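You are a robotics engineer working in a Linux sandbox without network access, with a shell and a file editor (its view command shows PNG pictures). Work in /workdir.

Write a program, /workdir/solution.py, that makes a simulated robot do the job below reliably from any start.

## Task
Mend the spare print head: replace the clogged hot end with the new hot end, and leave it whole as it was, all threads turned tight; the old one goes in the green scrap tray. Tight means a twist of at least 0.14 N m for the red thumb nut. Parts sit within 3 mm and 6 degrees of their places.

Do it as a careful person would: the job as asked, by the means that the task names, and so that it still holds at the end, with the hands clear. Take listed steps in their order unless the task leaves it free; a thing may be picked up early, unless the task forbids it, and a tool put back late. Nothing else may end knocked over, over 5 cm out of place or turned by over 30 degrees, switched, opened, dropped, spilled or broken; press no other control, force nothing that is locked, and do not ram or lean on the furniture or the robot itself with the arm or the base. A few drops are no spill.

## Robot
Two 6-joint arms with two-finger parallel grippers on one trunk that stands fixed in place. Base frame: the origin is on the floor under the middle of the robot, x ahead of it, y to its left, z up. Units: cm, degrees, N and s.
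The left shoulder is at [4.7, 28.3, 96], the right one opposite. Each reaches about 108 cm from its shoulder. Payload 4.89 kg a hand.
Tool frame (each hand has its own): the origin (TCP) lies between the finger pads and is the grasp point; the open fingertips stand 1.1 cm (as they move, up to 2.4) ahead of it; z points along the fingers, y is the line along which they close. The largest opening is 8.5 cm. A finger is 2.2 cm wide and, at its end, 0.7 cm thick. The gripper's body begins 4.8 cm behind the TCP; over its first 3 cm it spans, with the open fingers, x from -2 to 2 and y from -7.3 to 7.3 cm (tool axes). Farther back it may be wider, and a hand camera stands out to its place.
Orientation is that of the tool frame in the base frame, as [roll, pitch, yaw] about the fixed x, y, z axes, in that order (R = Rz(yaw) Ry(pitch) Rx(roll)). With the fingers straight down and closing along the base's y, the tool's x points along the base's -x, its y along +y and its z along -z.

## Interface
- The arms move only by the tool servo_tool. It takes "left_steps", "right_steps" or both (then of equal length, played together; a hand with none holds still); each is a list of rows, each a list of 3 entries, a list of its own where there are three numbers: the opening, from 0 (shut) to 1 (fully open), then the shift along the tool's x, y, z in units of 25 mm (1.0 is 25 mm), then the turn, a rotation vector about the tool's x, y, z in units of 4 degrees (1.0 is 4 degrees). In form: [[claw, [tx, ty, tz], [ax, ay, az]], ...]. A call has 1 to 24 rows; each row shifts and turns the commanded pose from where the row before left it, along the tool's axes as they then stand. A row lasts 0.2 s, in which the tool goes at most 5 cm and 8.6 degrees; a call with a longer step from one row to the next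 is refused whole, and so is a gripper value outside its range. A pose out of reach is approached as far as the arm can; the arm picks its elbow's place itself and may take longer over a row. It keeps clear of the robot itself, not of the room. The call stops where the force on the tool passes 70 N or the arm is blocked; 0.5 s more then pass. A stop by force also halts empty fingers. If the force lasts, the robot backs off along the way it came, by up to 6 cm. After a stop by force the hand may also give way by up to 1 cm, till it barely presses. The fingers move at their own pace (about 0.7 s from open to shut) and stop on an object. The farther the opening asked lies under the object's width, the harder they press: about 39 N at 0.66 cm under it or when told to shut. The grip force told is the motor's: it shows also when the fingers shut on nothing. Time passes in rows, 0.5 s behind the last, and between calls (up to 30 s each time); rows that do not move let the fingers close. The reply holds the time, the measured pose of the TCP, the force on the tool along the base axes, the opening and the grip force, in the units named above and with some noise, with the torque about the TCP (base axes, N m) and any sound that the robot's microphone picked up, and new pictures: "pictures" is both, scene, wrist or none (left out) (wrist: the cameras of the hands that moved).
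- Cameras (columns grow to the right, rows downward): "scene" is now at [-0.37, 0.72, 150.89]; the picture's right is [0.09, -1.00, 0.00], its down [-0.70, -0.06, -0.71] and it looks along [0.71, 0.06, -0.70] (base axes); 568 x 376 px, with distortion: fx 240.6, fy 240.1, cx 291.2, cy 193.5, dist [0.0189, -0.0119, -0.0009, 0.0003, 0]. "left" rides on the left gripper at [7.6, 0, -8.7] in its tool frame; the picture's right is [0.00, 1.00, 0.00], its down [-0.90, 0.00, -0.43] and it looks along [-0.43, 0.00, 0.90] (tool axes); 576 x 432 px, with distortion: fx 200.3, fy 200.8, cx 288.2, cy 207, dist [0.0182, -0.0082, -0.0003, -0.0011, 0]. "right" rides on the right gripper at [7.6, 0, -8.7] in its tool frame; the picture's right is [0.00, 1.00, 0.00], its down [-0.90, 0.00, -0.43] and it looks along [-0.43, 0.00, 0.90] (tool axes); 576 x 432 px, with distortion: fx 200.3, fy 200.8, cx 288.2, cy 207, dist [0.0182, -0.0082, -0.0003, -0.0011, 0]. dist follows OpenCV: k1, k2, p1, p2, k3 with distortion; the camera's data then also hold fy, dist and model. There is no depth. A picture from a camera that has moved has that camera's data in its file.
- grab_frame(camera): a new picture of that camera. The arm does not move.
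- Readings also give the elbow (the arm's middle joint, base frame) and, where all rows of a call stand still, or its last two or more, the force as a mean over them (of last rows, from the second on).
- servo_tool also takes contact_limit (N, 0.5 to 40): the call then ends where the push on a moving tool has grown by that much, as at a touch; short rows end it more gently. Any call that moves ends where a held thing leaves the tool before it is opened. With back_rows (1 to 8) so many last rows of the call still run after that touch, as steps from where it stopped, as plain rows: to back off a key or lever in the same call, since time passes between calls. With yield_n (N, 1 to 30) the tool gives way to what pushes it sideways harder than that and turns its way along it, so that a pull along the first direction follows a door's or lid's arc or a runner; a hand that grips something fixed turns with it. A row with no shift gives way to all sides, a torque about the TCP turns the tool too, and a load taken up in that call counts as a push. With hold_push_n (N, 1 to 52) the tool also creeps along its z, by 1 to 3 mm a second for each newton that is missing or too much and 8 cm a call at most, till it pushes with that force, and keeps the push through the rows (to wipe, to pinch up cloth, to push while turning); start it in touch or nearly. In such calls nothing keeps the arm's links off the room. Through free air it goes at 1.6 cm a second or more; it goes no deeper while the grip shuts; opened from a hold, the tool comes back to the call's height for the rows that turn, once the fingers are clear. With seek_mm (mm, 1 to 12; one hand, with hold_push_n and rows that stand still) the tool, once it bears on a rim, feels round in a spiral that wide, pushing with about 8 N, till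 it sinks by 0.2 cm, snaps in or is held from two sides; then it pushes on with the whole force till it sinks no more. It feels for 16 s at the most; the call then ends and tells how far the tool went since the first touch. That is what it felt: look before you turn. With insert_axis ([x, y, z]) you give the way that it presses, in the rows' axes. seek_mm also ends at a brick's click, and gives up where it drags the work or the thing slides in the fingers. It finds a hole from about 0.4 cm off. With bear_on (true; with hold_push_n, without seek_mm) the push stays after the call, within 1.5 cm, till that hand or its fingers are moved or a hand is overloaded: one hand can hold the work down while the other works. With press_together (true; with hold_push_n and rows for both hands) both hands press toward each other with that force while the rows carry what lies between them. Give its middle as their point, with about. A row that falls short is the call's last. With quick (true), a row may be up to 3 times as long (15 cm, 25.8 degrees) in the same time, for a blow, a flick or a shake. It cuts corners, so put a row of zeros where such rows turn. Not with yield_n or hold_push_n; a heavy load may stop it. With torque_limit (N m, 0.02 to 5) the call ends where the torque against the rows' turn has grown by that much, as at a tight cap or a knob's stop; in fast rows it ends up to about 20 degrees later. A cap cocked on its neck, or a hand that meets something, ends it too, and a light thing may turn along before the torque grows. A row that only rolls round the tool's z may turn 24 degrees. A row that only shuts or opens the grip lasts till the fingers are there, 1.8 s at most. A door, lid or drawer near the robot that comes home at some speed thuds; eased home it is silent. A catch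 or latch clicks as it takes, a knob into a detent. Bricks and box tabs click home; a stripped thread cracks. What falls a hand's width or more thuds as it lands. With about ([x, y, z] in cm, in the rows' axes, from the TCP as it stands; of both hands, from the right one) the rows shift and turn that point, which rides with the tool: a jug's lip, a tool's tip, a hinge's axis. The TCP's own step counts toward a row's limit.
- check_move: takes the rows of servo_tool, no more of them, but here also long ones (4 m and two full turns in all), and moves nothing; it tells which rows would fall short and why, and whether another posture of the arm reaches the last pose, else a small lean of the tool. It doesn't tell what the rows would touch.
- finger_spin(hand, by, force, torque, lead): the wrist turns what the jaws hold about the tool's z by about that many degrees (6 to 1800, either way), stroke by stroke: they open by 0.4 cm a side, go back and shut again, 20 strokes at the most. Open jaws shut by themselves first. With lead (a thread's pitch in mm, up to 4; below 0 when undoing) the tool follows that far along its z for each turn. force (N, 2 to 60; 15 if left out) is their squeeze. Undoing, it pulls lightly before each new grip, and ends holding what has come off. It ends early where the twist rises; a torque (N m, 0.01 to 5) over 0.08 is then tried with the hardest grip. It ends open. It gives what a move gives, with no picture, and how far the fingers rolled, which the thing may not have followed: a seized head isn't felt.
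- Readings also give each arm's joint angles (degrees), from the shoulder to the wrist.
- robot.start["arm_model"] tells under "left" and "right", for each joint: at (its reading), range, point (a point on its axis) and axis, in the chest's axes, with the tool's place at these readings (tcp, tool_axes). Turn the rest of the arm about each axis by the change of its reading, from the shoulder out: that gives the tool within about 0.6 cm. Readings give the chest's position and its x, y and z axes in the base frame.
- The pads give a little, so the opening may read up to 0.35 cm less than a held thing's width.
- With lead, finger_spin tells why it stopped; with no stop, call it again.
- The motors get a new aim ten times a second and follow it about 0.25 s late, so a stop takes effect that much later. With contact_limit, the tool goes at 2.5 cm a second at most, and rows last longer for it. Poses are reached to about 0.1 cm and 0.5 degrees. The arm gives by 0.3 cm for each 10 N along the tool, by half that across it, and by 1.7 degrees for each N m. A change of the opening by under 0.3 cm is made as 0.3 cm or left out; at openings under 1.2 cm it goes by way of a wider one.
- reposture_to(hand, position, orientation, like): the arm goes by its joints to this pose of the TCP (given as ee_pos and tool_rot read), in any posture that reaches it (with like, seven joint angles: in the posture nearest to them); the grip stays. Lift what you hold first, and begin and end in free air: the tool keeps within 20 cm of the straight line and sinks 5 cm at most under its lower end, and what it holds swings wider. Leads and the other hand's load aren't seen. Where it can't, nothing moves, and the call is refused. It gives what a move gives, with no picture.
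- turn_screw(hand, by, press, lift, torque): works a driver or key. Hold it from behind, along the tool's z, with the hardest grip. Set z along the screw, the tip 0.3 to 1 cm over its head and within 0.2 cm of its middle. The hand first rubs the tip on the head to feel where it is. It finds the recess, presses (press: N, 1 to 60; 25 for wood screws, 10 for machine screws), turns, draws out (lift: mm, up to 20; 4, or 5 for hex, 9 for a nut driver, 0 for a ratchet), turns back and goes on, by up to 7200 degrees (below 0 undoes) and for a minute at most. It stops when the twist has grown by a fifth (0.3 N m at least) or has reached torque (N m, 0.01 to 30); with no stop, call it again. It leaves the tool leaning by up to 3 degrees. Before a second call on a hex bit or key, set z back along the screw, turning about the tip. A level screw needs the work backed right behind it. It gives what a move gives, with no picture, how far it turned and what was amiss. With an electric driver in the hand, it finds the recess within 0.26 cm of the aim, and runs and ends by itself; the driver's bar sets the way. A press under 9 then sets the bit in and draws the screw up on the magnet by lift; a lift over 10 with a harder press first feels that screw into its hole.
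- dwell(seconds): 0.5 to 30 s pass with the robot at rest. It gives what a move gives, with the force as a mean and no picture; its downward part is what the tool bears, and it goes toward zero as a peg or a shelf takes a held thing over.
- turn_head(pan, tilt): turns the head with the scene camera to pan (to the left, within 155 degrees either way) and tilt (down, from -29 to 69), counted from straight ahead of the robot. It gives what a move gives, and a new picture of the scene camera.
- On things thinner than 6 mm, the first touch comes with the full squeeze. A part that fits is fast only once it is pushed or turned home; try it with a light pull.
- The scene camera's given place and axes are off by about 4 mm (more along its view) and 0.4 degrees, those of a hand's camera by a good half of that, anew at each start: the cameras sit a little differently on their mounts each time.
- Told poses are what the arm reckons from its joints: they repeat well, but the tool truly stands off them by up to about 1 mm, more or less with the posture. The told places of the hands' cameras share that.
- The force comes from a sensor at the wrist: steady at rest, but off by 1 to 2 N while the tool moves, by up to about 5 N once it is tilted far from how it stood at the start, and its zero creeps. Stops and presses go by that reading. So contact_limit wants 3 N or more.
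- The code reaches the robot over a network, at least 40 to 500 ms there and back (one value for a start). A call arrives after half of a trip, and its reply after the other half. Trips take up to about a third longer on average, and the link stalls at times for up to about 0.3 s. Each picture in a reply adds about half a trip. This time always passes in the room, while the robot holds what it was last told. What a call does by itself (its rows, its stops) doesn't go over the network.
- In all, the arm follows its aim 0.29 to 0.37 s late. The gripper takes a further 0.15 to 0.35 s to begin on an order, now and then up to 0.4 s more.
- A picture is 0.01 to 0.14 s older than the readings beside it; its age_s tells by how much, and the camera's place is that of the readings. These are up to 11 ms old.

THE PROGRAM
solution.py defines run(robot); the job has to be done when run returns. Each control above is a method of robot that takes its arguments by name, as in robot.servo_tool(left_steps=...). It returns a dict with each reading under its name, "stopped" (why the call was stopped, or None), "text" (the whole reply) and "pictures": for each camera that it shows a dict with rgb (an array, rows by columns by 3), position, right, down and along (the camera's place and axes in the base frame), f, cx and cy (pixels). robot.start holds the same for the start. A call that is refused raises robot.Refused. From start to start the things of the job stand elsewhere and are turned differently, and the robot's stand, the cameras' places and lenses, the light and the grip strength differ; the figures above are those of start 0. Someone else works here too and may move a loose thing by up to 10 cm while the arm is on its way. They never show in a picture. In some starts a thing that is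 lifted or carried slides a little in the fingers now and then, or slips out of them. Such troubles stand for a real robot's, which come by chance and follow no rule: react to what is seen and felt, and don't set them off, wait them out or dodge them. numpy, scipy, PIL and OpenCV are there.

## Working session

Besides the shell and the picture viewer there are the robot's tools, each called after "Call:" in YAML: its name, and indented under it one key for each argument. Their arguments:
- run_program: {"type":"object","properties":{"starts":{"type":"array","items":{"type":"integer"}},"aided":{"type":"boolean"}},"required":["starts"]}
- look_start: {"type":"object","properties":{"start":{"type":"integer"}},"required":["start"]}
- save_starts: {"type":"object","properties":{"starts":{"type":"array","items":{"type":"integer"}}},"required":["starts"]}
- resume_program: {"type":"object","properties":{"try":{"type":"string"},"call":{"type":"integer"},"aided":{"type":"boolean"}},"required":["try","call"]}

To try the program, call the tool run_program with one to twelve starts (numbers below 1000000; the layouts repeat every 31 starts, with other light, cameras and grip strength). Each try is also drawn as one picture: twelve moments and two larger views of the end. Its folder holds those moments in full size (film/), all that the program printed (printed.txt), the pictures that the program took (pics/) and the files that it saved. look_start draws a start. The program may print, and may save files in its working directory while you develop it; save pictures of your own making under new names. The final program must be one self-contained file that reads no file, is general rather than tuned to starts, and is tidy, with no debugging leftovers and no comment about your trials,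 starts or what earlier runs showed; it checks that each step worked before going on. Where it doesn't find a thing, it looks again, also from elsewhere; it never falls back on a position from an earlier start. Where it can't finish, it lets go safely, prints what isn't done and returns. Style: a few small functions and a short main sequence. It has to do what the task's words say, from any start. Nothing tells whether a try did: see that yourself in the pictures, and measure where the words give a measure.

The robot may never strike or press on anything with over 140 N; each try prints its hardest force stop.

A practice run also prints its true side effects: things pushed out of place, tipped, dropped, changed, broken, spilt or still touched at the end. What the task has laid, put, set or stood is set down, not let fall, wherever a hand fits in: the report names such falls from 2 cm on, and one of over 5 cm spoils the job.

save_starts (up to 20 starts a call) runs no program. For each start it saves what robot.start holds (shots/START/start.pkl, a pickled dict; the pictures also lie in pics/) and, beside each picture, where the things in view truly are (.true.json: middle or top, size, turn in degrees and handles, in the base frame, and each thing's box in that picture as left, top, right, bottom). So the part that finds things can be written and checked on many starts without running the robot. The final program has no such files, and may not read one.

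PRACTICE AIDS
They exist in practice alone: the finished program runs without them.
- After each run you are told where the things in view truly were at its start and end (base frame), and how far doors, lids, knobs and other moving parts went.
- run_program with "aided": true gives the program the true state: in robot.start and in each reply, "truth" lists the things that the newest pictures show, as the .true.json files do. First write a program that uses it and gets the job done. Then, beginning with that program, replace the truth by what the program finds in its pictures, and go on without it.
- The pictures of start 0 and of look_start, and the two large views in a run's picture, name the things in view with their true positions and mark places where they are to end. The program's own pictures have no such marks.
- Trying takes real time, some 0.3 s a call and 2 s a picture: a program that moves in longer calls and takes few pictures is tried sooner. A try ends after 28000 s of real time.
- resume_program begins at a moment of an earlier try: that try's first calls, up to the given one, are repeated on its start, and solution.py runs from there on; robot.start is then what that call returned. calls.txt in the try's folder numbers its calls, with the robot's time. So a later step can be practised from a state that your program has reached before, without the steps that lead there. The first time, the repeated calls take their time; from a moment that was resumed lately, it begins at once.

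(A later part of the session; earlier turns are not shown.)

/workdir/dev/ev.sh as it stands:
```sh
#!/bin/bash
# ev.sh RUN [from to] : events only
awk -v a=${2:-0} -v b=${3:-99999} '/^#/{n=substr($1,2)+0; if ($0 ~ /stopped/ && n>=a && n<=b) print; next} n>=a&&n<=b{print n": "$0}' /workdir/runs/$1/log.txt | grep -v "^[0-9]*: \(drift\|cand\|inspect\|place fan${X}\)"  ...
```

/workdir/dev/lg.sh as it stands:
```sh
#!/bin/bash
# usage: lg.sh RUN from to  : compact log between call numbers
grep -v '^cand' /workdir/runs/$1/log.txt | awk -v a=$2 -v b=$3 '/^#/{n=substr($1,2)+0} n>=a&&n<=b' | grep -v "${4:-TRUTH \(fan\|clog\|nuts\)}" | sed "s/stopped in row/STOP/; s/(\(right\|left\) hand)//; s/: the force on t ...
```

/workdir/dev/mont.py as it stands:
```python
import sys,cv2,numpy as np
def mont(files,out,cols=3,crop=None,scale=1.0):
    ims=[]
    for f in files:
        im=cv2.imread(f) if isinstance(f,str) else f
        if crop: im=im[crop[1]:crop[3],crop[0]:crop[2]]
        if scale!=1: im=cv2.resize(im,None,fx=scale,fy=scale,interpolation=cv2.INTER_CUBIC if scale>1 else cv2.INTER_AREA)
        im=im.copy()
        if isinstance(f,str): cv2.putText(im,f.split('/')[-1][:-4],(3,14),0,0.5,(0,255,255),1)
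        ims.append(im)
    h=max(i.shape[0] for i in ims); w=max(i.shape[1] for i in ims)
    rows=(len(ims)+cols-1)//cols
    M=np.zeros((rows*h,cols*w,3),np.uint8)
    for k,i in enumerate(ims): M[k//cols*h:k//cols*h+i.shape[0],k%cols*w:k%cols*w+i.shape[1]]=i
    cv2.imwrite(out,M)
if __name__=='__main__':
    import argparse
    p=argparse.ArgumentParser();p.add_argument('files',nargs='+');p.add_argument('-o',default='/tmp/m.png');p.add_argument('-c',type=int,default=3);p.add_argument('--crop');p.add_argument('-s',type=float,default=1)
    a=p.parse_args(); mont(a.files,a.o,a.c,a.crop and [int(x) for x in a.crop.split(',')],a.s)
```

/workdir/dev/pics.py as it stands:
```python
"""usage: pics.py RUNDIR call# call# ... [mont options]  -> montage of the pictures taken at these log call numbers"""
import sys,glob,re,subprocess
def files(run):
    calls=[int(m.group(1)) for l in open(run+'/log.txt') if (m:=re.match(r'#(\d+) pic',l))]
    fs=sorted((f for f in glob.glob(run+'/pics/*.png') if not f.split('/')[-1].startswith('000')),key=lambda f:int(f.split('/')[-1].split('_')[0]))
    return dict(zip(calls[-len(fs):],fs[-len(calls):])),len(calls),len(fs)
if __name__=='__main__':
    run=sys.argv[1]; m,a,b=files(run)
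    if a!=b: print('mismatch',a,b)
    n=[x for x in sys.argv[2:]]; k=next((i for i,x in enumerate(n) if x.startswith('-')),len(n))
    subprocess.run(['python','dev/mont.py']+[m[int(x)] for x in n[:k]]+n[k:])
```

Call:
run_program:
  starts: [62,85,94,96,98,99,100,101,104,105,107,108]

```text
start 62: the program ran to its end; ended at 894 s after 443 calls; force stops 0; side effects: none; picture: runs/051_start62/film.png
truly, at the start (base frame, cm): spare print head middle [74.9, -3.9, 83.0], turned -62.0 degrees; new hot end middle [87.7, -9.8, 81.1], turned 175.0 degrees; fan shroud middle [75.7, -5.4, 83.6], turned -62.0 degrees; red thumb nut middle [72.5, -7.1, 85.7], turned -62.0 degrees; red thumb nut middle [78.8, -3.7, 85.7], turned -62.0 degrees; clogged hot end middle [75.9, -5.9, 83.0], turned -62.0 degrees; green scrap tray top [61.5, 11.3, 80.4], turned -45.0 degrees; green scrap tray middle [61.5, 11.3, 81.1], turned -45.0 degrees; cross screwdriver middle [62.9, 46.0, 92.5], turned 39.0 degrees; red spare gear middle [70.7, 26.2, 80.7], turned -5.0 degrees; blue spare gear middle [77.1, 24.7, 80.7], turned -25.0 degrees; yellow spare gear middle [77.8, 18.4, 80.7], turned -45.0 degrees; yellow filament offcut middle [77.9, 29.9, 80.1], turned -37.0 degrees; dryer heat dial middle [88.8, 21.7, 84.2], turned to 0.0 degrees (shut 0.0, open 240.0); printed case lid middle [85.9, 12.4, 80.8], turned -41.0 degrees; dryer start button middle [93.9, 17.6, 84.5], slid to -0.0 (shut 0.0, open 0.2)
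truly, at the end (base frame, cm): spare print head middle [74.8, -4.4, 83.0], turned -62.0 degrees; new hot end middle [75.8, -6.4, 83.0], turned -62.0 degrees; fan shroud middle [75.6, -5.9, 83.6], turned -62.0 degrees; red thumb nut middle [72.4, -7.6, 85.7], turned 168.0 degrees; red thumb nut middle [78.7, -4.2, 85.7], turned 164.0 degrees; clogged hot end middle [62.0, 10.9, 81.5], turned -45.0 degrees; green scrap tray top [61.5, 11.3, 80.4], turned -45.0 degrees; cross screwdriver middle [62.9, 46.0, 92.5], turned 39.0 degrees; wiping cloth middle [45.5, 62.2, 91.3], its own corners [[28.5, 62.5, 91.3], [44.6, 45.6, 91.4], [61.7, 61.8, 91.3], [45.6, 78.6, 91.3]], 100% lying open
truly, parts that move: dryer heat dial turns from 0 (shut) to 240 (open) degrees: 0 at the start, 0 to 0 on the way, 0 at the end; dryer start button slides from 0 (shut) to 2 (open) mm: -0 at the start, -0 to -0 on the way, -0 at the end
calls 443 time 893.8 cpu 27

start 85: the program ran to its end; ended at 963 s after 481 calls; force stops 0; side effects: none; picture: runs/051_start85/film.png
truly, at the start (base frame, cm): spare print head middle [83.8, 7.3, 83.0], turned -11.0 degrees; new hot end middle [96.9, -6.7, 81.1], turned 0.0 degrees; fan shroud middle [85.4, 7.0, 83.6], turned -11.0 degrees; red thumb nut middle [84.7, 3.5, 85.7], turned -11.0 degrees; red thumb nut middle [86.1, 10.6, 85.7], turned -11.0 degrees; clogged hot end middle [86.0, 6.9, 83.0], turned -11.0 degrees; green scrap tray top [68.6, 18.4, 80.4], turned -45.0 degrees; cross screwdriver middle [70.0, 53.0, 92.5], turned 39.0 degrees; red spare gear middle [77.8, 33.2, 80.7], turned -5.0 degrees; green scrap tray middle [68.6, 18.4, 81.1], turned -45.0 degrees; blue spare gear middle [84.1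, 31.8, 80.7], turned -25.0 degrees; yellow filament offcut middle [85.0, 36.9, 80.1], turned -37.0 degrees; yellow spare gear middle [84.9, 25.5, 80.7], turned -45.0 degrees; wiping cloth middle [52.6, 69.3, 91.3], its own corners [[35.5, 69.5, 91.3], [51.6, 52.7, 91.4], [68.8, 68.9, 91.3], [52.7, 85.7, 91.3]], 100% lying open; dryer heat dial middle [95.9, 28.7, 84.2], turned to 0.0 degrees (shut 0.0, open 240.0); printed case lid middle [93.0, 19.4, 80.8], turned -41.0 degrees
truly, at the end (base frame, cm): spare print head middle [83.0, 6.2, 83.0], turned 4.0 degrees; new hot end middle [85.3, 6.3, 83.0], turned 4.0 degrees; fan shroud middle [84.6, 6.2, 83.6], turned 4.0 degrees; red thumb nut middle [84.9, 2.7, 85.7], turned -129.0 degrees; red thumb nut middle [84.4, 9.9, 85.7], turned -134.0 degrees; clogged hot end middle [68.9, 17.9, 81.5], turned -45.0 degrees; green scrap tray top [68.6, 18.4, 80.4], turned -45.0 degrees; cross screwdriver middle [70.0, 53.0, 92.5], turned 39.0 degrees; wiping cloth middle [52.6, 69.3, 91.3], its own corners [[35.5, 69.5, 91.3], [51.6, 52.7, 91.4], [68.8, 68.9, 91.3], [52.7, 85.7, 91.3]], 100% lying open
truly, parts that move: dryer heat dial turns from 0 (shut) to 240 (open) degrees: 0 at the start, 0 to 0 on the way, 0 at the end; dryer start button slides from 0 (shut) to 2 (open) mm: -0 at the start, -0 to -0 on the way, -0 at the end
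calls 481 time 963.3 cpu 28

start 94: the program ran to its end; ended at 962 s after 494 calls; force stops 0; side effects: none; picture: runs/051_start94/film.png
truly, at the start (base frame, cm): spare print head middle [76.8, 1.1, 83.0], turned -38.0 degrees; new hot end middle [92.1, -16.0, 81.1], turned 43.0 degrees; fan shroud middle [78.1, 0.1, 83.6], turned -38.0 degrees; red thumb nut middle [75.9, -2.7, 85.7], turned -38.0 degrees; red thumb nut middle [80.3, 2.9, 85.7], turned -38.0 degrees; green scrap tray top [65.1, 14.8, 80.4], turned -45.0 degrees; cross screwdriver middle [66.5, 49.5, 92.5], turned 39.0 degrees; green scrap tray middle [65.1, 14.8, 81.1], turned -45.0 degrees; red spare gear middle [74.2, 29.7, 80.7], turned -5.0 degrees; blue spare gear middle [80.6, 28.3, 80.7], turned -25.0 degrees; yellow spare gear middle [81.3, 21.9, 80.7], turned -45.0 degrees
truly, at the end (base frame, cm): spare print head middle [76.9, 1.1, 83.0], turned -37.0 degrees; new hot end middle [84.9, -1.7, 81.1], turned -132.0 degrees; fan shroud middle [96.1, -8.3, 82.0], turned 147.0 degrees; red thumb nut middle [83.6, -14.8, 81.1], turned 15.0 degrees; red thumb nut middle [77.8, -11.3, 81.1], turned 14.0 degrees; clogged hot end middle [65.3, 14.5, 81.5], turned -45.0 degrees; green scrap tray top [65.1, 14.9, 80.4], turned -45.0 degrees; cross screwdriver middle [66.5, 49.5, 92.5], turned 39.0 degrees; wiping cloth middle [49.1, 65.8, 91.3], its own corners [[32.0, 66.0, 91.3], [48.1, 49.2, 91.4], [65.2, 65.4, 91.3], [49.1, 82.2, 91.3]], 100% lying open
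truly, parts that move: dryer heat dial turns from 0 (shut) to 240 (open) degrees: 0 at the start, 0 to 0 on the way, 0 at the end; dryer start button slides from 0 (shut) to 2 (open) mm: -0 at the start, -0 to -0 on the way, -0 at the end
put on: the fingers did not shut on the new hot end
put on: the fingers did not shut on the new hot end
put on: the fingers did not shut on the new hot end
put on: the new hot end had to be drawn into the open
put on: the fingers did not shut on the new hot end
put on: the fingers did not shut on the new hot end
put on: the fingers did not shut on the new hot end
put on: the new hot end had to be drawn into the open
put on: the fingers did not shut on the new hot end
put on: the fingers did not shut on the new hot end
put on: the fingers did not shut on the new hot end
put on: the new hot end had to be drawn into the open
Not done: put on new hot end
Not done: put on fan shroud
Not done: put on thumb nut
Not done: put on thumb nut
calls 494 time 961.6 cpu 33

start 96: the program ran to its end; ended at 1057 s after 468 calls; force stops 0; side effects: none; picture: runs/051_start96/film.png
truly, at the start (base frame, cm): spare print head middle [81.0, -7.6, 83.0], turned -17.0 degrees; new hot end middle [89.3, 2.8, 81.1], turned -87.0 degrees; fan shroud middle [82.6, -8.1, 83.6], turned -17.0 degrees; red thumb nut middle [81.5, -11.5, 85.7], turned -17.0 degrees; red thumb nut middle [83.6, -4.6, 85.7], turned -17.0 degrees; clogged hot end middle [83.1, -8.2, 83.0], turned -17.0 degrees; green scrap tray top [72.1, 7.8, 80.4], turned -45.0 degrees; cross screwdriver middle [73.5, 42.5, 92.5], turned 39.0 degrees; green scrap tray middle [72.1, 7.8, 81.1], turned -45.0 degrees; red spare gear middle [81.3, 22.7, 80.7],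 turned -5.0 degrees; wiping cloth middle [56.1, 58.7, 91.3], its own corners [[39.0, 58.9, 91.3], [55.2, 42.1, 91.4], [72.3, 58.3, 91.3], [56.2, 75.1, 91.3]], 100% lying open; blue spare gear middle [87.7, 21.2, 80.7], turned -25.0 degrees
truly, at the end (base frame, cm): spare print head middle [81.0, -7.2, 83.0], turned -16.0 degrees; new hot end middle [83.2, -7.8, 83.0], turned -16.0 degrees; fan shroud middle [82.7, -7.8, 83.6], turned -16.0 degrees; red thumb nut middle [81.6, -11.2, 85.7], turned -160.0 degrees; red thumb nut middle [83.6, -4.2, 85.7], turned -167.0 degrees; clogged hot end middle [72.4, 7.3, 81.5], turned -45.0 degrees; green scrap tray top [72.1, 7.8, 80.4], turned -45.0 degrees; wiping cloth middle [56.1, 58.7, 91.3], its own corners [[39.0, 58.9, 91.3], [55.2, 42.1, 91.4], [72.3, 58.3, 91.3], [56.2, 75.1, 91.3]], 100% lying open; cross screwdriver middle [73.5, 42.5, 92.5], turned 39.0 degrees
truly, parts that move: dryer heat dial turns from 0 (shut) to 240 (open) degrees: 0 at the start, 0 to 0 on the way, 0 at the end; dryer start button slides from 0 (shut) to 2 (open) mm: -0 at the start, -0 to -0 on the way, -0 at the end
calls 468 time 1056.9 cpu 28

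start 98: the program ran to its end; ended at 1032 s after 451 calls; force stops 0; side effects: none; picture: runs/051_start98/film.png
truly, at the start (base frame, cm): spare print head middle [87.9, -9.1, 83.0], turned -60.0 degrees; new hot end middle [74.8, -11.8, 81.1], turned 171.0 degrees; fan shroud middle [88.7, -10.5, 83.6], turned -60.0 degrees; red thumb nut middle [85.6, -12.3, 85.7], turned -60.0 degrees; red thumb nut middle [91.9, -8.8, 85.7], turned -60.0 degrees; clogged hot end middle [89.0, -11.1, 83.0], turned -60.0 degrees; green scrap tray top [68.6, 4.3, 80.4], turned -45.0 degrees; cross screwdriver middle [70.0, 38.9, 92.5], turned 39.0 degrees; green scrap tray middle [68.6, 4.3, 81.1], turned -45.0 degrees; red spare gear middle [77.8, 19.1, 80.7], turned -5.0 degrees; blue spare gear middle [84.1, 17.7, 80.7], turned -25.0 degrees; yellow spare gear middle [84.8, 11.3, 80.7], turned -45.0 degrees; yellow filament offcut middle [85.0, 22.8, 80.1], turned -37.0 degrees; wiping cloth middle [52.6, 55.2, 91.3], its own corners [[35.5, 55.4, 91.3], [51.6, 38.6, 91.4], [68.8, 54.8, 91.3], [52.6, 71.6, 91.3]], 100% lying open; dryer heat dial middle [95.9, 14.6, 84.2], turned to 0.0 degrees (shut 0.0, open 240.0)
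truly, at the end (base frame, cm): spare print head middle [84.6, -10.3, 83.0], turned -60.0 degrees; new hot end middle [85.8, -12.2, 83.0], turned -60.0 degrees; fan shroud middle [85.4, -11.7, 83.6], turned -60.0 degrees; red thumb nut middle [82.3, -13.6, 85.7], turned 152.0 degrees; red thumb nut middle [88.5, -10.0, 85.7], turned 176.0 degrees; clogged hot end middle [69.1, 4.0, 81.5], turned -45.0 degrees; green scrap tray top [68.6, 4.3, 80.4], turned -45.0 degrees; wiping cloth middle [52.6, 55.2, 91.3], its own corners [[35.5, 55.4, 91.3], [51.6, 38.6, 91.4], [68.8, 54.8, 91.3], [52.6, 71.6, 91.3]], 100% lying open; cross screwdriver middle [70.0, 38.9, 92.5], turned 39.0 degrees
truly, parts that move: dryer heat dial turns from 0 (shut) to 240 (open) degrees: 0 at the start, 0 to 0 on the way, 0 at the end; dryer start button slides from 0 (shut) to 2 (open) mm: -0 at the start, -0 to -0 on the way, -0 at the end
calls 451 time 1032.0 cpu 27

start 99: the program ran to its end; ended at 948 s after 443 calls; force stops 0; side effects: none; picture: runs/051_start99/film.png
truly, at the start (base frame, cm): spare print head middle [79.1, -8.0, 83.0], turned -16.0 degrees; new hot end middle [94.2, -12.1, 81.1], turned -6.0 degrees; fan shroud middle [80.7, -8.5, 83.6], turned -16.0 degrees; red thumb nut middle [79.8, -11.9, 85.7], turned -16.0 degrees; red thumb nut middle [81.7, -5.0, 85.7], turned -16.0 degrees; green scrap tray top [65.1, 7.8, 80.4], turned -45.0 degrees; cross screwdriver middle [66.5, 42.4, 92.5], turned 39.0 degrees; green scrap tray middle [65.1, 7.8, 81.1], turned -45.0 degrees; red spare gear middle [74.2, 22.6, 80.7], turned -5.0 degrees; blue spare gear middle [80.6, 21.2, 80.7], turned -25.0 degrees; yellow spare gear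 middle [81.3, 14.8, 80.7], turned -45.0 degrees; yellow filament offcut middle [81.4, 26.3, 80.1], turned -37.0 degrees
truly, at the end (base frame, cm): spare print head middle [79.1, -7.9, 83.0], turned -14.0 degrees; new hot end middle [81.3, -8.4, 83.0], turned -15.0 degrees; fan shroud middle [80.7, -8.3, 83.6], turned -14.0 degrees; red thumb nut middle [79.8, -11.8, 85.7], turned -157.0 degrees; red thumb nut middle [81.5, -4.8, 85.7], turned -165.0 degrees; clogged hot end middle [65.5, 7.6, 81.5], turned -45.0 degrees; green scrap tray top [65.1, 7.8, 80.4], turned -45.0 degrees; cross screwdriver middle [66.5, 42.4, 92.5], turned 39.0 degrees; wiping cloth middle [49.1, 58.7, 91.3], its own corners [[32.0, 58.9, 91.3], [48.1, 42.1, 91.4], [65.2, 58.3, 91.3], [49.1, 75.1, 91.3]], 100% lying open
truly, parts that move: dryer start button slides from 0 (shut) to 2 (open) mm: -0 at the start, -0 to -0 on the way, -0 at the end; dryer heat dial turns from 0 (shut) to 240 (open) degrees: 0 at the start, 0 to 0 on the way, 0 at the end
calls 443 time 947.6 cpu 26

start 100: the program ran to its end; ended at 953 s after 467 calls; force stops 0; side effects: none; picture: runs/051_start100/film.png
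truly, at the start (base frame, cm): spare print head middle [81.9, -8.2, 83.0], turned -49.0 degrees; new hot end middle [98.6, -17.0, 81.1], turned 180.0 degrees; fan shroud middle [83.0, -9.4, 83.6], turned -49.0 degrees; red thumb nut middle [80.3, -11.8, 85.7], turned -49.0 degrees; red thumb nut middle [85.7, -7.1, 85.7], turned -49.0 degrees; clogged hot end middle [83.4, -9.9, 83.0], turned -49.0 degrees; green scrap tray top [68.6, 4.2, 80.4], turned -45.0 degrees; green scrap tray middle [68.6, 4.2, 81.1], turned -45.0 degrees; cross screwdriver middle [70.0, 38.9, 92.5], turned 39.0 degrees; red spare gear middle [77.8, 19.1, 80.7], turned -5.0 degrees; blue spare gear middle [84.1, 17.7, 80.7], turned -25.0 degrees; yellow spare gear middle [84.9, 11.3, 80.7], turned -45.0 degrees
truly, at the end (base frame, cm): spare print head middle [81.6, -8.1, 83.0], turned -45.0 degrees; new hot end middle [83.2, -9.7, 83.0], turned -45.0 degrees; fan shroud middle [82.9, -9.3, 83.6], turned -45.0 degrees; red thumb nut middle [80.3, -11.8, 85.7], turned -179.0 degrees; red thumb nut middle [85.3, -6.7, 85.7], turned 176.0 degrees; clogged hot end middle [69.0, 4.0, 81.5], turned -45.0 degrees; green scrap tray top [68.6, 4.2, 80.4], turned -45.0 degrees; wiping cloth middle [52.6, 55.2, 91.3], its own corners [[35.5, 55.4, 91.3], [51.6, 38.6, 91.4], [68.8, 54.8, 91.3], [52.7, 71.6, 91.3]], 100% lying open; cross screwdriver middle [70.0, 38.9, 92.5], turned 39.0 degrees
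truly, parts that move: dryer start button slides from 0 (shut) to 2 (open) mm: -0 at the start, -0 to -0 on the way, -0 at the end; dryer heat dial turns from 0 (shut) to 240 (open) degrees: 0 at the start, 0 to 0 on the way, 0 at the end
put on: the new hot end has slid in the fingers
calls 467 time 953.4 cpu 28

start 101: the program ran to its end; ended at 1024 s after 453 calls; force stops 0; side effects: none; picture: runs/051_start101/film.png
truly, at the start (base frame, cm): spare print head middle [85.3, -8.0, 83.0], turned -40.0 degrees; new hot end middle [95.2, -21.9, 81.1], turned -6.0 degrees; fan shroud middle [86.5, -9.1, 83.6], turned -40.0 degrees; red thumb nut middle [84.2, -11.8, 85.7], turned -40.0 degrees; red thumb nut middle [88.8, -6.3, 85.7], turned -40.0 degrees; clogged hot end middle [87.0, -9.4, 83.0], turned -40.0 degrees; green scrap tray top [65.1, 7.8, 80.4], turned -45.0 degrees; cross screwdriver middle [66.5, 42.4, 92.5], turned 39.0 degrees; green scrap tray middle [65.1, 7.8, 81.1], turned -45.0 degrees; red spare gear middle [74.2, 22.6, 80.7], turned -5.0 degrees; blue spare gear middle [80.6, 21.2, 80.7], turned -25.0 degrees; yellow spare gear middle [81.3, 14.8, 80.7], turned -45.0 degrees
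truly, at the end (base frame, cm): spare print head middle [83.0, -8.6, 83.0], turned -41.0 degrees; new hot end middle [84.7, -10.1, 83.0], turned -41.0 degrees; fan shroud middle [84.2, -9.6, 83.6], turned -41.0 degrees; red thumb nut middle [81.9, -12.4, 85.7], turned -176.0 degrees; red thumb nut middle [86.6, -7.0, 85.7], turned -177.0 degrees; clogged hot end middle [65.5, 7.6, 81.5], turned -45.0 degrees; green scrap tray top [65.1, 7.8, 80.4], turned -45.0 degrees; cross screwdriver middle [66.5, 42.4, 92.5], turned 39.0 degrees; wiping cloth middle [49.1, 58.7, 91.3], its own corners [[32.0, 58.9, 91.3], [48.1, 42.1, 91.4], [65.2, 58.3, 91.3], [49.1, 75.1, 91.3]], 100% lying open
truly, parts that move: dryer start button slides from 0 (shut) to 2 (open) mm: -0 at the start, -0 to -0 on the way, -0 at the end; dryer heat dial turns from 0 (shut) to 240 (open) degrees: 0 at the start, 0 to 0 on the way, 0 at the end
calls 453 time 1023.9 cpu 26

start 104: the program ran to its end; ended at 2059 s after 931 calls; force stops 0; side effects: none; picture: runs/051_start104/film.png
truly, at the start (base frame, cm): spare print head middle [84.4, -4.3, 83.0], turned -48.0 degrees; new hot end middle [92.9, -15.0, 81.1], turned 45.0 degrees; fan shroud middle [85.5, -5.5, 83.6], turned -48.0 degrees; red thumb nut middle [82.8, -7.9, 85.7], turned -48.0 degrees; red thumb nut middle [88.2, -3.1, 85.7], turned -48.0 degrees; green scrap tray top [75.7, 11.3, 80.4], turned -45.0 degrees; cross screwdriver middle [77.1, 46.0, 92.5], turned 39.0 degrees; green scrap tray middle [75.7, 11.3, 81.1], turned -45.0 degrees; red spare gear middle [84.8, 26.2, 80.7], turned -5.0 degrees; wiping cloth middle [59.6, 62.3, 91.3], its own corners [[42.6, 62.5, 91.3], [58.7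, 45.7, 91.4], [75.8, 61.9, 91.3], [59.7, 78.7, 91.3]], 100% lying open
truly, at the end (base frame, cm): spare print head middle [81.5, -5.6, 83.0], turned -41.0 degrees; new hot end middle [83.2, -7.0, 83.0], turned -41.0 degrees; fan shroud middle [82.8, -6.6, 83.6], turned -42.0 degrees; red thumb nut middle [80.4, -9.3, 85.7], turned 180.0 degrees; red thumb nut middle [85.1, -3.9, 85.7], turned -155.0 degrees; clogged hot end middle [75.9, 11.1, 81.5], turned -45.0 degrees; green scrap tray top [75.7, 11.3, 80.4], turned -45.0 degrees; wiping cloth middle [59.6, 62.3, 91.3], its own corners [[42.6, 62.5, 91.3], [58.7, 45.7, 91.4], [75.8, 61.9, 91.3], [59.7, 78.7, 91.3]], 100% lying open; cross screwdriver middle [77.1, 46.0, 92.5], turned 39.0 degrees
truly, parts that move: dryer heat dial turns from 0 (shut) to 240 (open) degrees: 0 at the start, 0 to 0 on the way, 0 at the end; dryer start button slides from 0 (shut) to 2 (open) mm: -0 at the start, -0 to -0 on the way, -0 at the end
fetch: there is no free place for the new hot end
fetch: the new hot end slipped out of the fingers
put on: the new hot end has slid in the fingers
put on: the new hot end has slid in the fingers
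put on: the new hot end has slid in the fingers
put on: the new hot end slipped out of the fingers
put on: the new hot end slipped out of the fingers
put on: the fingers did not shut on the new hot end
put on: the new hot end found nothing to stand on
put on: the fingers did not shut on the new hot end
put on: the fingers did not shut on the new hot end
put on: the new hot end found nothing to stand on
put on: the fan shroud has slid in the fingers
calls 931 time 2058.3 cpu 67

start 105: the program ran to its end; ended at 1111 s after 472 calls; force stops 0; side effects: none; picture: runs/051_start105/film.png
truly, at the start (base frame, cm): spare print head middle [82.1, -5.6, 83.0], turned -27.0 degrees; new hot end middle [97.2, -9.6, 81.1], turned -47.0 degrees; fan shroud middle [83.6, -6.3, 83.6], turned -27.0 degrees; red thumb nut middle [82.0, -9.5, 85.7], turned -27.0 degrees; red thumb nut middle [85.3, -3.1, 85.7], turned -27.0 degrees; clogged hot end middle [84.1, -6.6, 83.0], turned -27.0 degrees; green scrap tray top [72.1, 7.8, 80.4], turned -45.0 degrees; cross screwdriver middle [73.5, 42.4, 92.5], turned 39.0 degrees; green scrap tray middle [72.1, 7.8, 81.1], turned -45.0 degrees; red spare gear middle [81.3, 22.6, 80.7], turned -5.0 degrees
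truly, at the end (base frame, cm): spare print head middle [81.9, -5.5, 83.0], turned -24.0 degrees; new hot end middle [83.9, -6.3, 83.0], turned -24.0 degrees; fan shroud middle [83.4, -6.1, 83.6], turned -25.0 degrees; red thumb nut middle [81.9, -9.4, 85.7], turned -155.0 degrees; red thumb nut middle [84.9, -2.8, 85.7], turned -160.0 degrees; clogged hot end middle [72.5, 7.4, 81.5], turned -45.0 degrees; green scrap tray top [72.1, 7.8, 80.4], turned -45.0 degrees; wiping cloth middle [56.1, 58.7, 91.3], its own corners [[39.1, 58.9, 91.3], [55.2, 42.1, 91.4], [72.3, 58.3, 91.3], [56.2, 75.1, 91.3]], 100% lying open; cross screwdriver middle [73.5, 42.4, 92.5], turned 39.0 degrees
truly, parts that move: dryer heat dial turns from 0 (shut) to 240 (open) degrees: 0 at the start, 0 to 0 on the way, 0 at the end; dryer start button slides from 0 (shut) to 2 (open) mm: -0 at the start, -0 to -0 on the way, -0 at the end
calls 472 time 1110.3 cpu 28

start 107: the program ran to its end; ended at 927 s after 445 calls; force stops 0; side effects: none; picture: runs/051_start107/film.png
truly, at the start (base frame, cm): spare print head middle [77.6, -8.5, 83.0], turned -97.0 degrees; new hot end middle [89.1, -25.8, 81.1], turned 48.0 degrees; fan shroud middle [77.4, -10.1, 83.6], turned -97.0 degrees; red thumb nut middle [73.8, -9.7, 85.7], turned -97.0 degrees; red thumb nut middle [81.0, -10.6, 85.7], turned -97.0 degrees; clogged hot end middle [77.3, -10.7, 83.0], turned -97.0 degrees; green scrap tray top [65.1, 7.8, 80.4], turned -45.0 degrees; green scrap tray middle [65.1, 7.8, 81.1], turned -45.0 degrees; cross screwdriver middle [66.5, 42.5, 92.5], turned 39.0 degrees; red spare gear middle [74.2, 22.7, 80.7], turned -5.0 degrees; yellow spare gear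 middle [81.3, 14.9, 80.7], turned -45.0 degrees; blue spare gear middle [80.6, 21.2, 80.7], turned -25.0 degrees; printed case lid middle [89.4, 8.9, 80.8], turned -41.0 degrees
truly, at the end (base frame, cm): spare print head middle [77.3, -8.5, 83.0], turned -99.0 degrees; new hot end middle [76.9, -10.7, 83.0], turned -99.0 degrees; fan shroud middle [77.1, -10.0, 83.6], turned -99.0 degrees; red thumb nut middle [73.5, -9.5, 85.7], turned 136.0 degrees; red thumb nut middle [80.6, -10.7, 85.7], turned 135.0 degrees; clogged hot end middle [64.6, 8.3, 81.5], turned 135.0 degrees; green scrap tray top [65.1, 7.8, 80.4], turned -45.0 degrees; cross screwdriver middle [66.5, 42.5, 92.5], turned 39.0 degrees; wiping cloth middle [49.0, 58.7, 91.3], its own corners [[32.0, 58.9, 91.3], [48.1, 42.1, 91.4], [65.2, 58.3, 91.3], [49.1, 75.1, 91.3]], 100% lying open
truly, parts that move: dryer start button slides from 0 (shut) to 2 (open) mm: -0 at the start, -0 to -0 on the way, -0 at the end; dryer heat dial turns from 0 (shut) to 240 (open) degrees: 0 at the start, 0 to 0 on the way, 0 at the end
calls 445 time 926.5 cpu 27

start 108: the program ran to its end; ended at 930 s after 443 calls; force stops 0; side effects: none; picture: runs/051_start108/film.png
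truly, at the start (base frame, cm): spare print head middle [70.0, 1.1, 83.0], turned -18.0 degrees; new hot end middle [55.3, -3.2, 81.1], turned 178.0 degrees; fan shroud middle [71.6, 0.6, 83.6], turned -18.0 degrees; red thumb nut middle [70.5, -2.8, 85.7], turned -18.0 degrees; red thumb nut middle [72.7, 4.0, 85.7], turned -18.0 degrees; clogged hot end middle [72.2, 0.4, 83.0], turned -18.0 degrees; green scrap tray top [54.4, 11.3, 80.4], turned -45.0 degrees; cross screwdriver middle [55.9, 46.0, 92.5], turned 39.0 degrees; red spare gear middle [63.6, 26.2, 80.7], turned -5.0 degrees; blue spare gear middle [70.0, 24.7, 80.7], turned -25.0 degrees; yellow filament offcut middle [70.8, 29.9, 80.1], turned -37.0 degrees; green scrap tray middle [54.4, 11.3, 81.1], turned -45.0 degrees; yellow spare gear middle [70.7, 18.4, 80.7], turned -45.0 degrees; dryer heat dial middle [81.8, 21.7, 84.2], turned to 0.0 degrees (shut 0.0, open 240.0); printed case lid middle [78.8, 12.4, 80.8], turned -41.0 degrees; dryer start button middle [86.9, 17.6, 84.5], slid to -0.0 (shut 0.0, open 0.2)
truly, at the end (base frame, cm): spare print head middle [70.1, 1.0, 83.0], turned -17.0 degrees; new hot end middle [72.2, 0.3, 83.0], turned -17.0 degrees; fan shroud middle [71.7, 0.5, 83.6], turned -17.0 degrees; red thumb nut middle [70.6, -3.0, 85.7], turned -147.0 degrees; red thumb nut middle [72.7, 3.9, 85.7], turned -153.0 degrees; clogged hot end middle [55.0, 11.1, 81.5], turned -45.0 degrees; green scrap tray top [54.4, 11.3, 80.4], turned -45.0 degrees; cross screwdriver middle [55.9, 46.0, 92.5], turned 39.0 degrees; wiping cloth middle [38.4, 62.2, 91.3], its own corners [[21.4, 62.5, 91.3], [37.5, 45.6, 91.4], [54.6, 61.8, 91.3], [38.5, 78.6, 91.3]], 100% lying open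; red spare gear middle [63.6, 26.2, 80.7], turned -5.0 degrees; green scrap tray middle [54.4, 11.3, 81.1], turned -45.0 degrees; yellow filament offcut middle [70.8, 29.9, 80.1], turned -37.0 degrees; blue spare gear middle [70.0, 24.7, 80.7], turned -25.0 degrees
truly, parts that move: dryer heat dial turns from 0 (shut) to 240 (open) degrees: 0 at the start, 0 to 0 on the way, 0 at the end; dryer start button slides from 0 (shut) to 2 (open) mm: -0 at the start, -0 to -0 on the way, -0 at the end
calls 443 time 930.2 cpu 26
```

```bash
cd /workdir; W=190 dev/ev.sh 051_start94 | grep -n "STEP\|TROUBLE\|fit new\|hold\|grip \|draw\|place new\|lower" | cut -d: -f2- | sed -n 1,60p
```

```text
: STEP set_up ()
31: STEP fetch new hot end
47: fit new hot end [0.87 0.7 ] [ 92.44 -15.59 81.28] up [ 0.03 -0.15 -0.99] [15.22 22.22 15.12 85.59]
47: STEP take_off thumb nut
108: lower True 0.147
110: STEP take_off thumb nut
171: lower True 0.118
173: STEP take_off fan shroud
193: lower True 0.004
195: STEP scrap clogged hot end
209: lower True 0.028
219: STEP put_on new hot end
227: fit new hot end [0.87 0.69] [ 92.43 -15.53 81.3 ] up [ 0.07 -0.1 -0.99] [ 16.45 22.82 16.15 128.07]
235: hold 81.124 0 [ 91.6 -16.3 80.65] 222.434 0.0 2.4
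240: place new hot end 37.782 [ 85.96 -6.42 79.99 231.08] (0, 0)
243: lower True 0.018
253: fit new hot end [0.89 0.74] [85.32 -7.26 81.27] up [-0.08 0.05 1. ] [10.93 18.06 11.15 36.01]
253: hold 38.516 0 [86.04 -6.39 84.21] 230.479 0.0 2.4
256: TROUBLE the fingers did not shut on the new hot end
256: STEP put_on new hot end
266: fit new hot end [0.9 0.71] [85.33 -7.25 81.29] up [ 0.09 -0.02 -1. ] [13.08 18.78 12.51 70.99]
274: hold 40.71 4 [87.08 -5.15 84.21] 230.056 0.0 2.4
277: TROUBLE the fingers did not shut on the new hot end
277: STEP put_on new hot end
287: fit new hot end [0.89 0.7 ] [85.33 -7.25 81.23] up [ 0.1 -0.01 -1. ] [13.68 19.52 13.66 65.06]
295: hold 38.542 4 [87.09 -5.16 84.21] 229.725 0.0 2.4
298: TROUBLE the fingers did not shut on the new hot end
298: STEP put_on new hot end
308: fit new hot end [0.89 0.72] [85.34 -7.25 81.28] up [-0.1 0.02 0.99] [12.1 18.03 12.72 37.49]
316: draw out [86.53 -6.29 82.42] 135 83.296
320: TROUBLE the new hot end had to be drawn into the open
320: STEP put_on new hot end
330: fit new hot end [0.86 0.72] [82.64 -5.44 81.31] up [-0.05 0.09 0.99] [19.05 24.98 19.26 70.84]
338: hold 57.177 2 [81.62 -6.34 83.21] 216.022 0.0 2.4
341: TROUBLE the fingers did not shut on the new hot end
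341: STEP put_on new hot end
351: fit new hot end [0.88 0.73] [82.69 -5.45 81.29] up [-0.12 0.03 0.99] [16.86 26.79 17.11 44.69]
359: hold 52.712 5 [84.44 -2.48 83.21] 271.722 0.0 2.4
362: TROUBLE the fingers did not shut on the new hot end
362: STEP put_on new hot end
372: fit new hot end [0.88 0.72] [82.67 -5.44 81.27] up [-0.1 0.06 0.99] [17.36 26.24 17.45 53.98]
380: hold 52.771 2 [81.62 -6.3 83.21] 214.027 0.0 2.4
383: TROUBLE the fingers did not shut on the new hot end
383: STEP put_on new hot end
393: fit new hot end [0.89 0.72] [82.68 -5.44 81.27] up [-0.11 0.02 0.99] [17.26 25.43 17.43 38.42]
401: draw out [83.88 -4.49 82.42] 60 82.504
405: TROUBLE the new hot end had to be drawn into the open
405: STEP put_on new hot end
415: fit new hot end [0.86 0.71] [84.36 -2.22 81.32] up [-0.13 0.06 0.99] [23.91 35.12 23.91 45.06]
423: hold 73.208 4 [86.54 0.66 81.89] 243.924 0.0 2.4
426: TROUBLE the fingers did not shut on the new hot end
426: STEP put_on new hot end
436: fit new hot end [0.88 0.76] [84.65 -2.67 81.37] up [-0.05 0.05 1. ] [ 19.59 31.05 19.73 124.93]
444: hold 56.956 2 [83.36 -3. 83.01] 365.73 0.0 2.4
447: TROUBLE the fingers did not shut on the new hot end
447: STEP put_on new hot end
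457: fit new hot end [0.89 0.74] [84.66 -2.66 81.46] up [ 0.06 -0.04 -1. ] [ 21.22 31.29 20.5 149.13]
465: hold 55.762 4 [86.98 -1.23 83.21] 211.506 0.0 2.4
468: TROUBLE the fingers did not shut on the new hot end
468: STEP put_on new hot end
```

```bash
cd /workdir && W=190 dev/ev.sh 051_start104 | grep -v "^#\|height\|settled\|calibrate\|follow" | sed -n 1,110p
```

```text
: TRUTH given False None
: STEP set_up ()
8: drag [-2.42 -1.12 0. 0. ]
39: STEP fetch new hot end
55: fit new hot end [0.87 0.77] [ 93.12 -14.54 81.09] up [ 0.02 -0.1 -0.99] [11.96 19.48 11.75 42.99]
63: hold 81.009 0 [ 92.3 -15.32 80.53] 223.9 0.0 2.4
68: TROUBLE there is no free place for the new hot end
68: STEP fetch new hot end
69: TROUBLE the new hot end slipped out of the fingers
69: STEP fetch new hot end
88: fit new hot end [0.87 0.76] [ 94.63 -18.18 81.21] up [-0.33 -0.94 -0.04] [25.9 12.41 26.11 81.86]
96: hold 82.855 6 [ 94.13 -18.01 80.51] 250.875 -22.0 6.2
101: open place [103.78 -18.5 79.86] 87.645 74.136 -9.891
104: lower True 0.034
116: fit new hot end [0.84 0.79] [102.72 -18.53 81.27] up [-0.1 0.07 -0.99] [16.16 26.13 15.97 26.58]
116: hold 80.362 0 [103.84 -18.67 80.56] 172.467 0.0 2.4
121: place new hot end 23.94 [ 91.18 4.3 79.86 205.65] (0, -18)
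124: lower True 0.21
134: fit new hot end [0.84 0.81] [90.23 3.88 81.24] up [0.1 0.06 0.99] [11.04 21.76 11.12 19.37]
134: STEP take_off thumb nut
144: place thumb nut 16.953 [ 94.79 -8.3 79.86 -24.36] (270, -18)
195: lower True 0.15
197: STEP take_off thumb nut
207: place thumb nut 20.803 [ 97.87 -22.29 79.86 75.5 ] (90, -12)
258: lower True 0.099
260: STEP take_off fan shroud
280: lower True 0.006
282: STEP scrap clogged hot end
296: lower True 0.026
306: fit clogged hot end [0.68 0.7 ] [75.49 11.42 81.34] up [-0.71 -0.7 0.08] [179.74 141.85 177.45 404.21]
306: STEP put_on new hot end
314: fit new hot end [0.86 0.8 ] [90.21 3.87 81.24] up [-0.09 -0.06 -0.99] [10.84 21.15 10.71 19.63]
316: grip new hot end (0, -18)
320: grip_error new hot end [-0.07 0.03 -0. ] [0.56]
323: grip_error new hot end [ 0.24 -0.03 0. ] [0.44]
323: TROUBLE the new hot end has slid in the fingers
323: STEP put_on new hot end
326: lower True -0.004
336: fit new hot end [0.86 0.82] [90.06 3.89 81.2 ] up [-0.06 -0.05 -1. ] [10.63 21.15 10.46 16.55]
338: grip new hot end (0, -18)
342: grip_error new hot end [-0.1 0.02 0. ] [0.52]
345: grip_error new hot end [ 0.36 -0.02 -0. ] [0.5]
345: TROUBLE the new hot end has slid in the fingers
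345: STEP put_on new hot end
348: lower True 0.216
358: fit new hot end [0.85 0.81] [89.95 3.94 81.25] up [0.07 0.04 1. ] [10.56 19.35 10.6 22.09]
366: hold 80.556 0 [90.92 4.51 80.47] 210.708 0.0 2.4
371: place new hot end 14.973 [ 94.07 -0.64 79.86 205.57] (0, -18)
374: lower True 0.254
384: fit new hot end [0.84 0.81] [93.14 -0.99 81.22] up [0.08 0.06 1. ] [17.76 28.83 17.97 24.49]
386: grip new hot end (0, -18)
390: grip_error new hot end [ 0.05 0.01 -0. ] [0.56]
393: grip_error new hot end [ 0.41 -0.02 0. ] [0.41]
393: TROUBLE the new hot end has slid in the fingers
393: STEP put_on new hot end
396: lower True 0.013
406: fit new hot end [0.84 0.81] [93.1 -0.9 81.26] up [0.05 0.1 0.99] [16.98 26.46 17.07 25.55]
408: grip new hot end (0, -18)
412: grip_error new hot end [0. 0.03 0. ] [0.56]
414: TROUBLE the new hot end slipped out of the fingers
414: STEP put_on new hot end
423: fit new hot end [0.85 0.79] [92.67 -0.79 81.22] up [-0.05 -0.06 -1. ] [17.1 25.35 16.79 23.95]
431: hold 80.566 0 [93.66 -0.24 80.48] 208.973 0.0 2.4
436: place new hot end 25.139 [ 87.15 6.55 79.86 225.57] (0, -12)
439: lower True 0.198
449: fit new hot end [0.88 0.78] [86.4 5.86 81.22] up [ 0.13 0.01 -0.99] [14.47 22.21 14.45 20.43]
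451: grip new hot end (0, -12)
455: grip_error new hot end [0.19 0.02 0. ] [0.57]
457: TROUBLE the new hot end slipped out of the fingers
457: STEP put_on new hot end
476: fit new hot end [0.88 0.78] [97.48 -1.12 81.05] up [ 0.56 -0.83 0.01] [ 22.48 11.23 21.85 299.26]
484: hold 82.221 6 [97.04 -1.42 80.52] 124.258 -22.0 6.2
487: TROUBLE the fingers did not shut on the new hot end
487: STEP put_on new hot end
497: fit new hot end [0.87 0.78] [98.77 -1.09 81.07] up [ 0.47 -0.88 0.02] [ 21.03 10.36 21.34 310.33]
505: hold 80.396 1 [97.77 -1.62 80.55] 208.171 0.0 2.4
510: open place [103.97 -16.25 79.86] 87.565 85.673 -10.839
513: lower True -0.11
523: fit new hot end [0.88 0.77] [102.46 -8.09 81.14] up [0.99 0.14 0.03] [ 20.72 13.91 21.7 210.89]
523: hold 82.759 6 [102.53 -8.62 80.54] 188.158 -22.0 6.2
528: open place [103.97 -16.25 79.86] 87.565 85.673 -10.839
533: lower True 2.473
533: TROUBLE the new hot end found nothing to stand on
533: STEP put_on new hot end
542: open place [103.37 -15.95 79.86] 87.565 80.011 -10.116
545: lower True 0.522
555: fit new hot end [0.84 0.77] [102.65 -15.7 81.24] up [-0.05 1. 0.01] [25.53 16.56 25.83 35.54]
563: hold 82.216 6 [103.18 -15.68 80.53] 272.75 -22.0 6.2
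566: TROUBLE the fingers did not shut on the new hot end
566: STEP put_on new hot end
576: fit new hot end [0.85 0.77] [102.97 -15.66 81.26] up [-0.04 1. -0.02] [24.81 15.14 25.09 22.94]
584: hold 80.268 1 [104.09 -15.62 80.51] 182.551 0.0 2.4
589: open place [106.07 -26.75 79.86] 87.565 92.414 -10.625
594: lower True 0.454
604: fit new hot end [0.88 0.76] [106.06 -17.61 81.08] up [ 0.53 -0.85 0.04] [ 24.61 11.19 24.92 329.32]
604: hold 82.089 6 [105.61 -17.9 80.51] 122.14 -22.0 6.2
607: TROUBLE the fingers did not shut on the new hot end
607: STEP put_on new hot end
617: fit new hot end [0.89 0.76] [107.23 -17.22 81.06] up [ 0.48 -0.88 0.03] [ 23.21 11.25 23.31 309.13]
625: hold 80.13 1 [106.24 -17.76 80.53] 208.638 0.0 2.4
630: open place [106.07 -26.75 79.86] 87.565 92.414 -10.625
633: lower False -0.91
633: TROUBLE the new hot end found nothing to stand on
633: STEP put_on new hot end
642: open place [103.37 -15.95 79.86] 87.565 79.957 -10.116
646: lower True 0.372
656: fit new hot end [0.86 0.79] [ 99.88 -14.81 81.17] up [ 0.09 0.04 -0.99] [12.1 18.35 12.01 25.94]
664: hold 80.433 0 [100.59 -13.94 80.53] 230.556 0.0 2.4
669: place new hot end 22.504 [ 86.57 6.85 79.86 225.56] (0, -12)
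672: lower True 0.309
```

```bash
cd /workdir && grep "place fan\|place new\|place thumb" runs/051_start94/log.txt | cut -c1-100; W=210 dev/lg.sh 051_start104 63 70 | grep -v drift;  W=210 dev/lg.sh 051_start104 316 326 | grep -v drift; python dev/pics.py runs/051_start104 57 59 320 323 342 345 -c 3
```

```text
place fan shroud 42.357 [ 86.46  -8.26  79.99 141.08] (90, 0)
place thumb nut 41.396 [ 77.76 -11.26  79.99 141.08] (90, 0)
place fan shroud 42.328 [ 87.17  -7.63  79.99 141.07] (90, 0)
place thumb nut 38.296 [ 83.57 -14.83  79.99 141.07] (90, 0)
place fan shroud 35.687 [ 86.88  -6.7   79.99 141.09] (90, 0)
place new hot end 37.782 [ 85.96  -6.42  79.99 231.08] (0, 0)
#63 pic right
place fan shroud 2.574 [ 98.08 -21.8   79.86 235.65] (270, -18)
hold 81.009 0 [ 92.3  -15.32  80.53] 223.9 0.0 2.4
#64 t108.8 r n12  [92.33, -15.41, 90.58] [-179.3, 0.8, -136.4] j6 -35.0 w 3.87 F [-0.8, 0.6, 0.1] Mz -0.01  aim [-0.07  0.08 -0.09]
#65 t114.1 r n22 cl3.5} [92.24, -15.21, 82.83] [-179.4, 0.7, -136.3] j6 -34.9 w 3.87 F [-0.8, 0.8, 0.2] Mz 0.02  aim [ 0.02 -0.12  0.1 ]
#66 t115.7 r n1  [92.24, -15.2, 82.86] [-179.3, 0.7, -136.3] j6 -34.9 w 2.4 F [-0.3, 0.9, 0.7] Mz 0.02  aim [ 0.   -0.01 -0.03]
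#67 t118.3 r n9 cl9.0} [92.21, -15.18, 83.77] [-179.4, 0.7, -136.3] j6 -34.9 w 2.4 F [-0.9, 0.6, -0.2] Mz -0.03  aim [ 0.03 -0.02  0.09]
#68 t120.1 r n4  [92.2, -15.2, 90.22] [-179.4, 0.7, -136.3] j6 -34.9 w 2.4 F [-0.3, 0.0, -0.6] Mz 0.0  aim [0.02 0.01 0.  ]
TROUBLE there is no free place for the new hot end
STEP fetch new hot end
#69 t122.8 r n12  [88.81, -12.33, 94.76] [-179.3, -0.8, -30.0] j6 -139.0 w 0.0 F [-0.5, 0.2, -0.2] Mz 0.0 STOP 8 : the held thing left the tool; the commanded pose is now the measured one aim [-8.46  7.07 11.1 
TROUBLE the new hot end slipped out of the fingers
STEP fetch new hot end
#70 t124.3 r n1  [88.81, -12.32, 94.77] [-179.4, -0.8, -30.0] j6 -139.0 w 1.29 F [-0.1, 0.1, 0.1] Mz -0.01  aim [ 0.   -0.01 -0.01]
#316 pic right
inspect print head [ 82.95  -6.64  79.86 -43.39] [0.97, 0.97, 0.98, 0.98]
grip new hot end (0, -18)
#317 t690.1 r n9  [90.42, 4.01, 90.53] [-179.8, 17.6, -153.3] j6 -6.2 w 3.75 F [-1.0, 0.0, -0.1] Mz -0.05  aim [ 0.03 -0.03  0.15]
#318 t695.5 r n22 cl3.5} [90.56, 4.0, 83.28] [-179.6, 18.1, -153.2] j6 -6.3 w 3.75 F [-0.8, 0.5, 0.3] Mz -0.07  aim [-0.11 -0.02 -0.23]
#319 t697.1 r n1  [90.55, 4.0, 83.29] [-179.6, 18.1, -153.2] j6 -6.3 w 2.43 F [-0.8, 0.4, 0.7] Mz -0.06  aim [ 0.01  0.   -0.01]
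#320 pic right
grip_error new hot end [-0.07  0.03 -0.  ] [0.56]
#321 t699.3 r n4  [90.55, 4.01, 90.53] [179.7, 17.9, -153.4] j6 -6.3 w 2.4 F [-0.9, 1.1, -0.1] Mz -0.1  aim [ 0.01 -0.01  0.02]
#322 t703.0 r n14  [83.45, -7.18, 90.53] [-179.6, 18.0, -43.4] j6 -127.1 w 2.4 F [0.0, 0.7, 0.6] Mz -0.02  aim [-0.    0.03  0.06]
#323 pic right
grip_error new hot end [ 0.24 -0.03  0.  ] [0.44]
TROUBLE the new hot end has slid in the fingers
STEP put_on new hot end
#324 t707.2 r n14  [90.35, 4.03, 90.48] [179.9, 18.1, -153.3] j6 -6.3 w 2.4 F [-0.7, 0.1, -0.1] Mz -0.06  aim [ 0.12 -0.01  0.11]
#325 t711.0 r n14 cl3.5} [90.39, 4.01, 84.28] [179.9, 18.1, -153.2] j6 -6.4 w 2.4 F [-0.5, 0.2, -0.5] Mz -0.05  aim [-0.04  0.02  0.01]
#326 t714.2 r n17 cl3.5} [90.39, 3.95, 83.29] [179.9, 18.1, -153.2] j6 -6.4 w 2.4 F [-0.9, 0.2, 0.9] Mz -0.06 STOP 12  force
lower True -0.004
```

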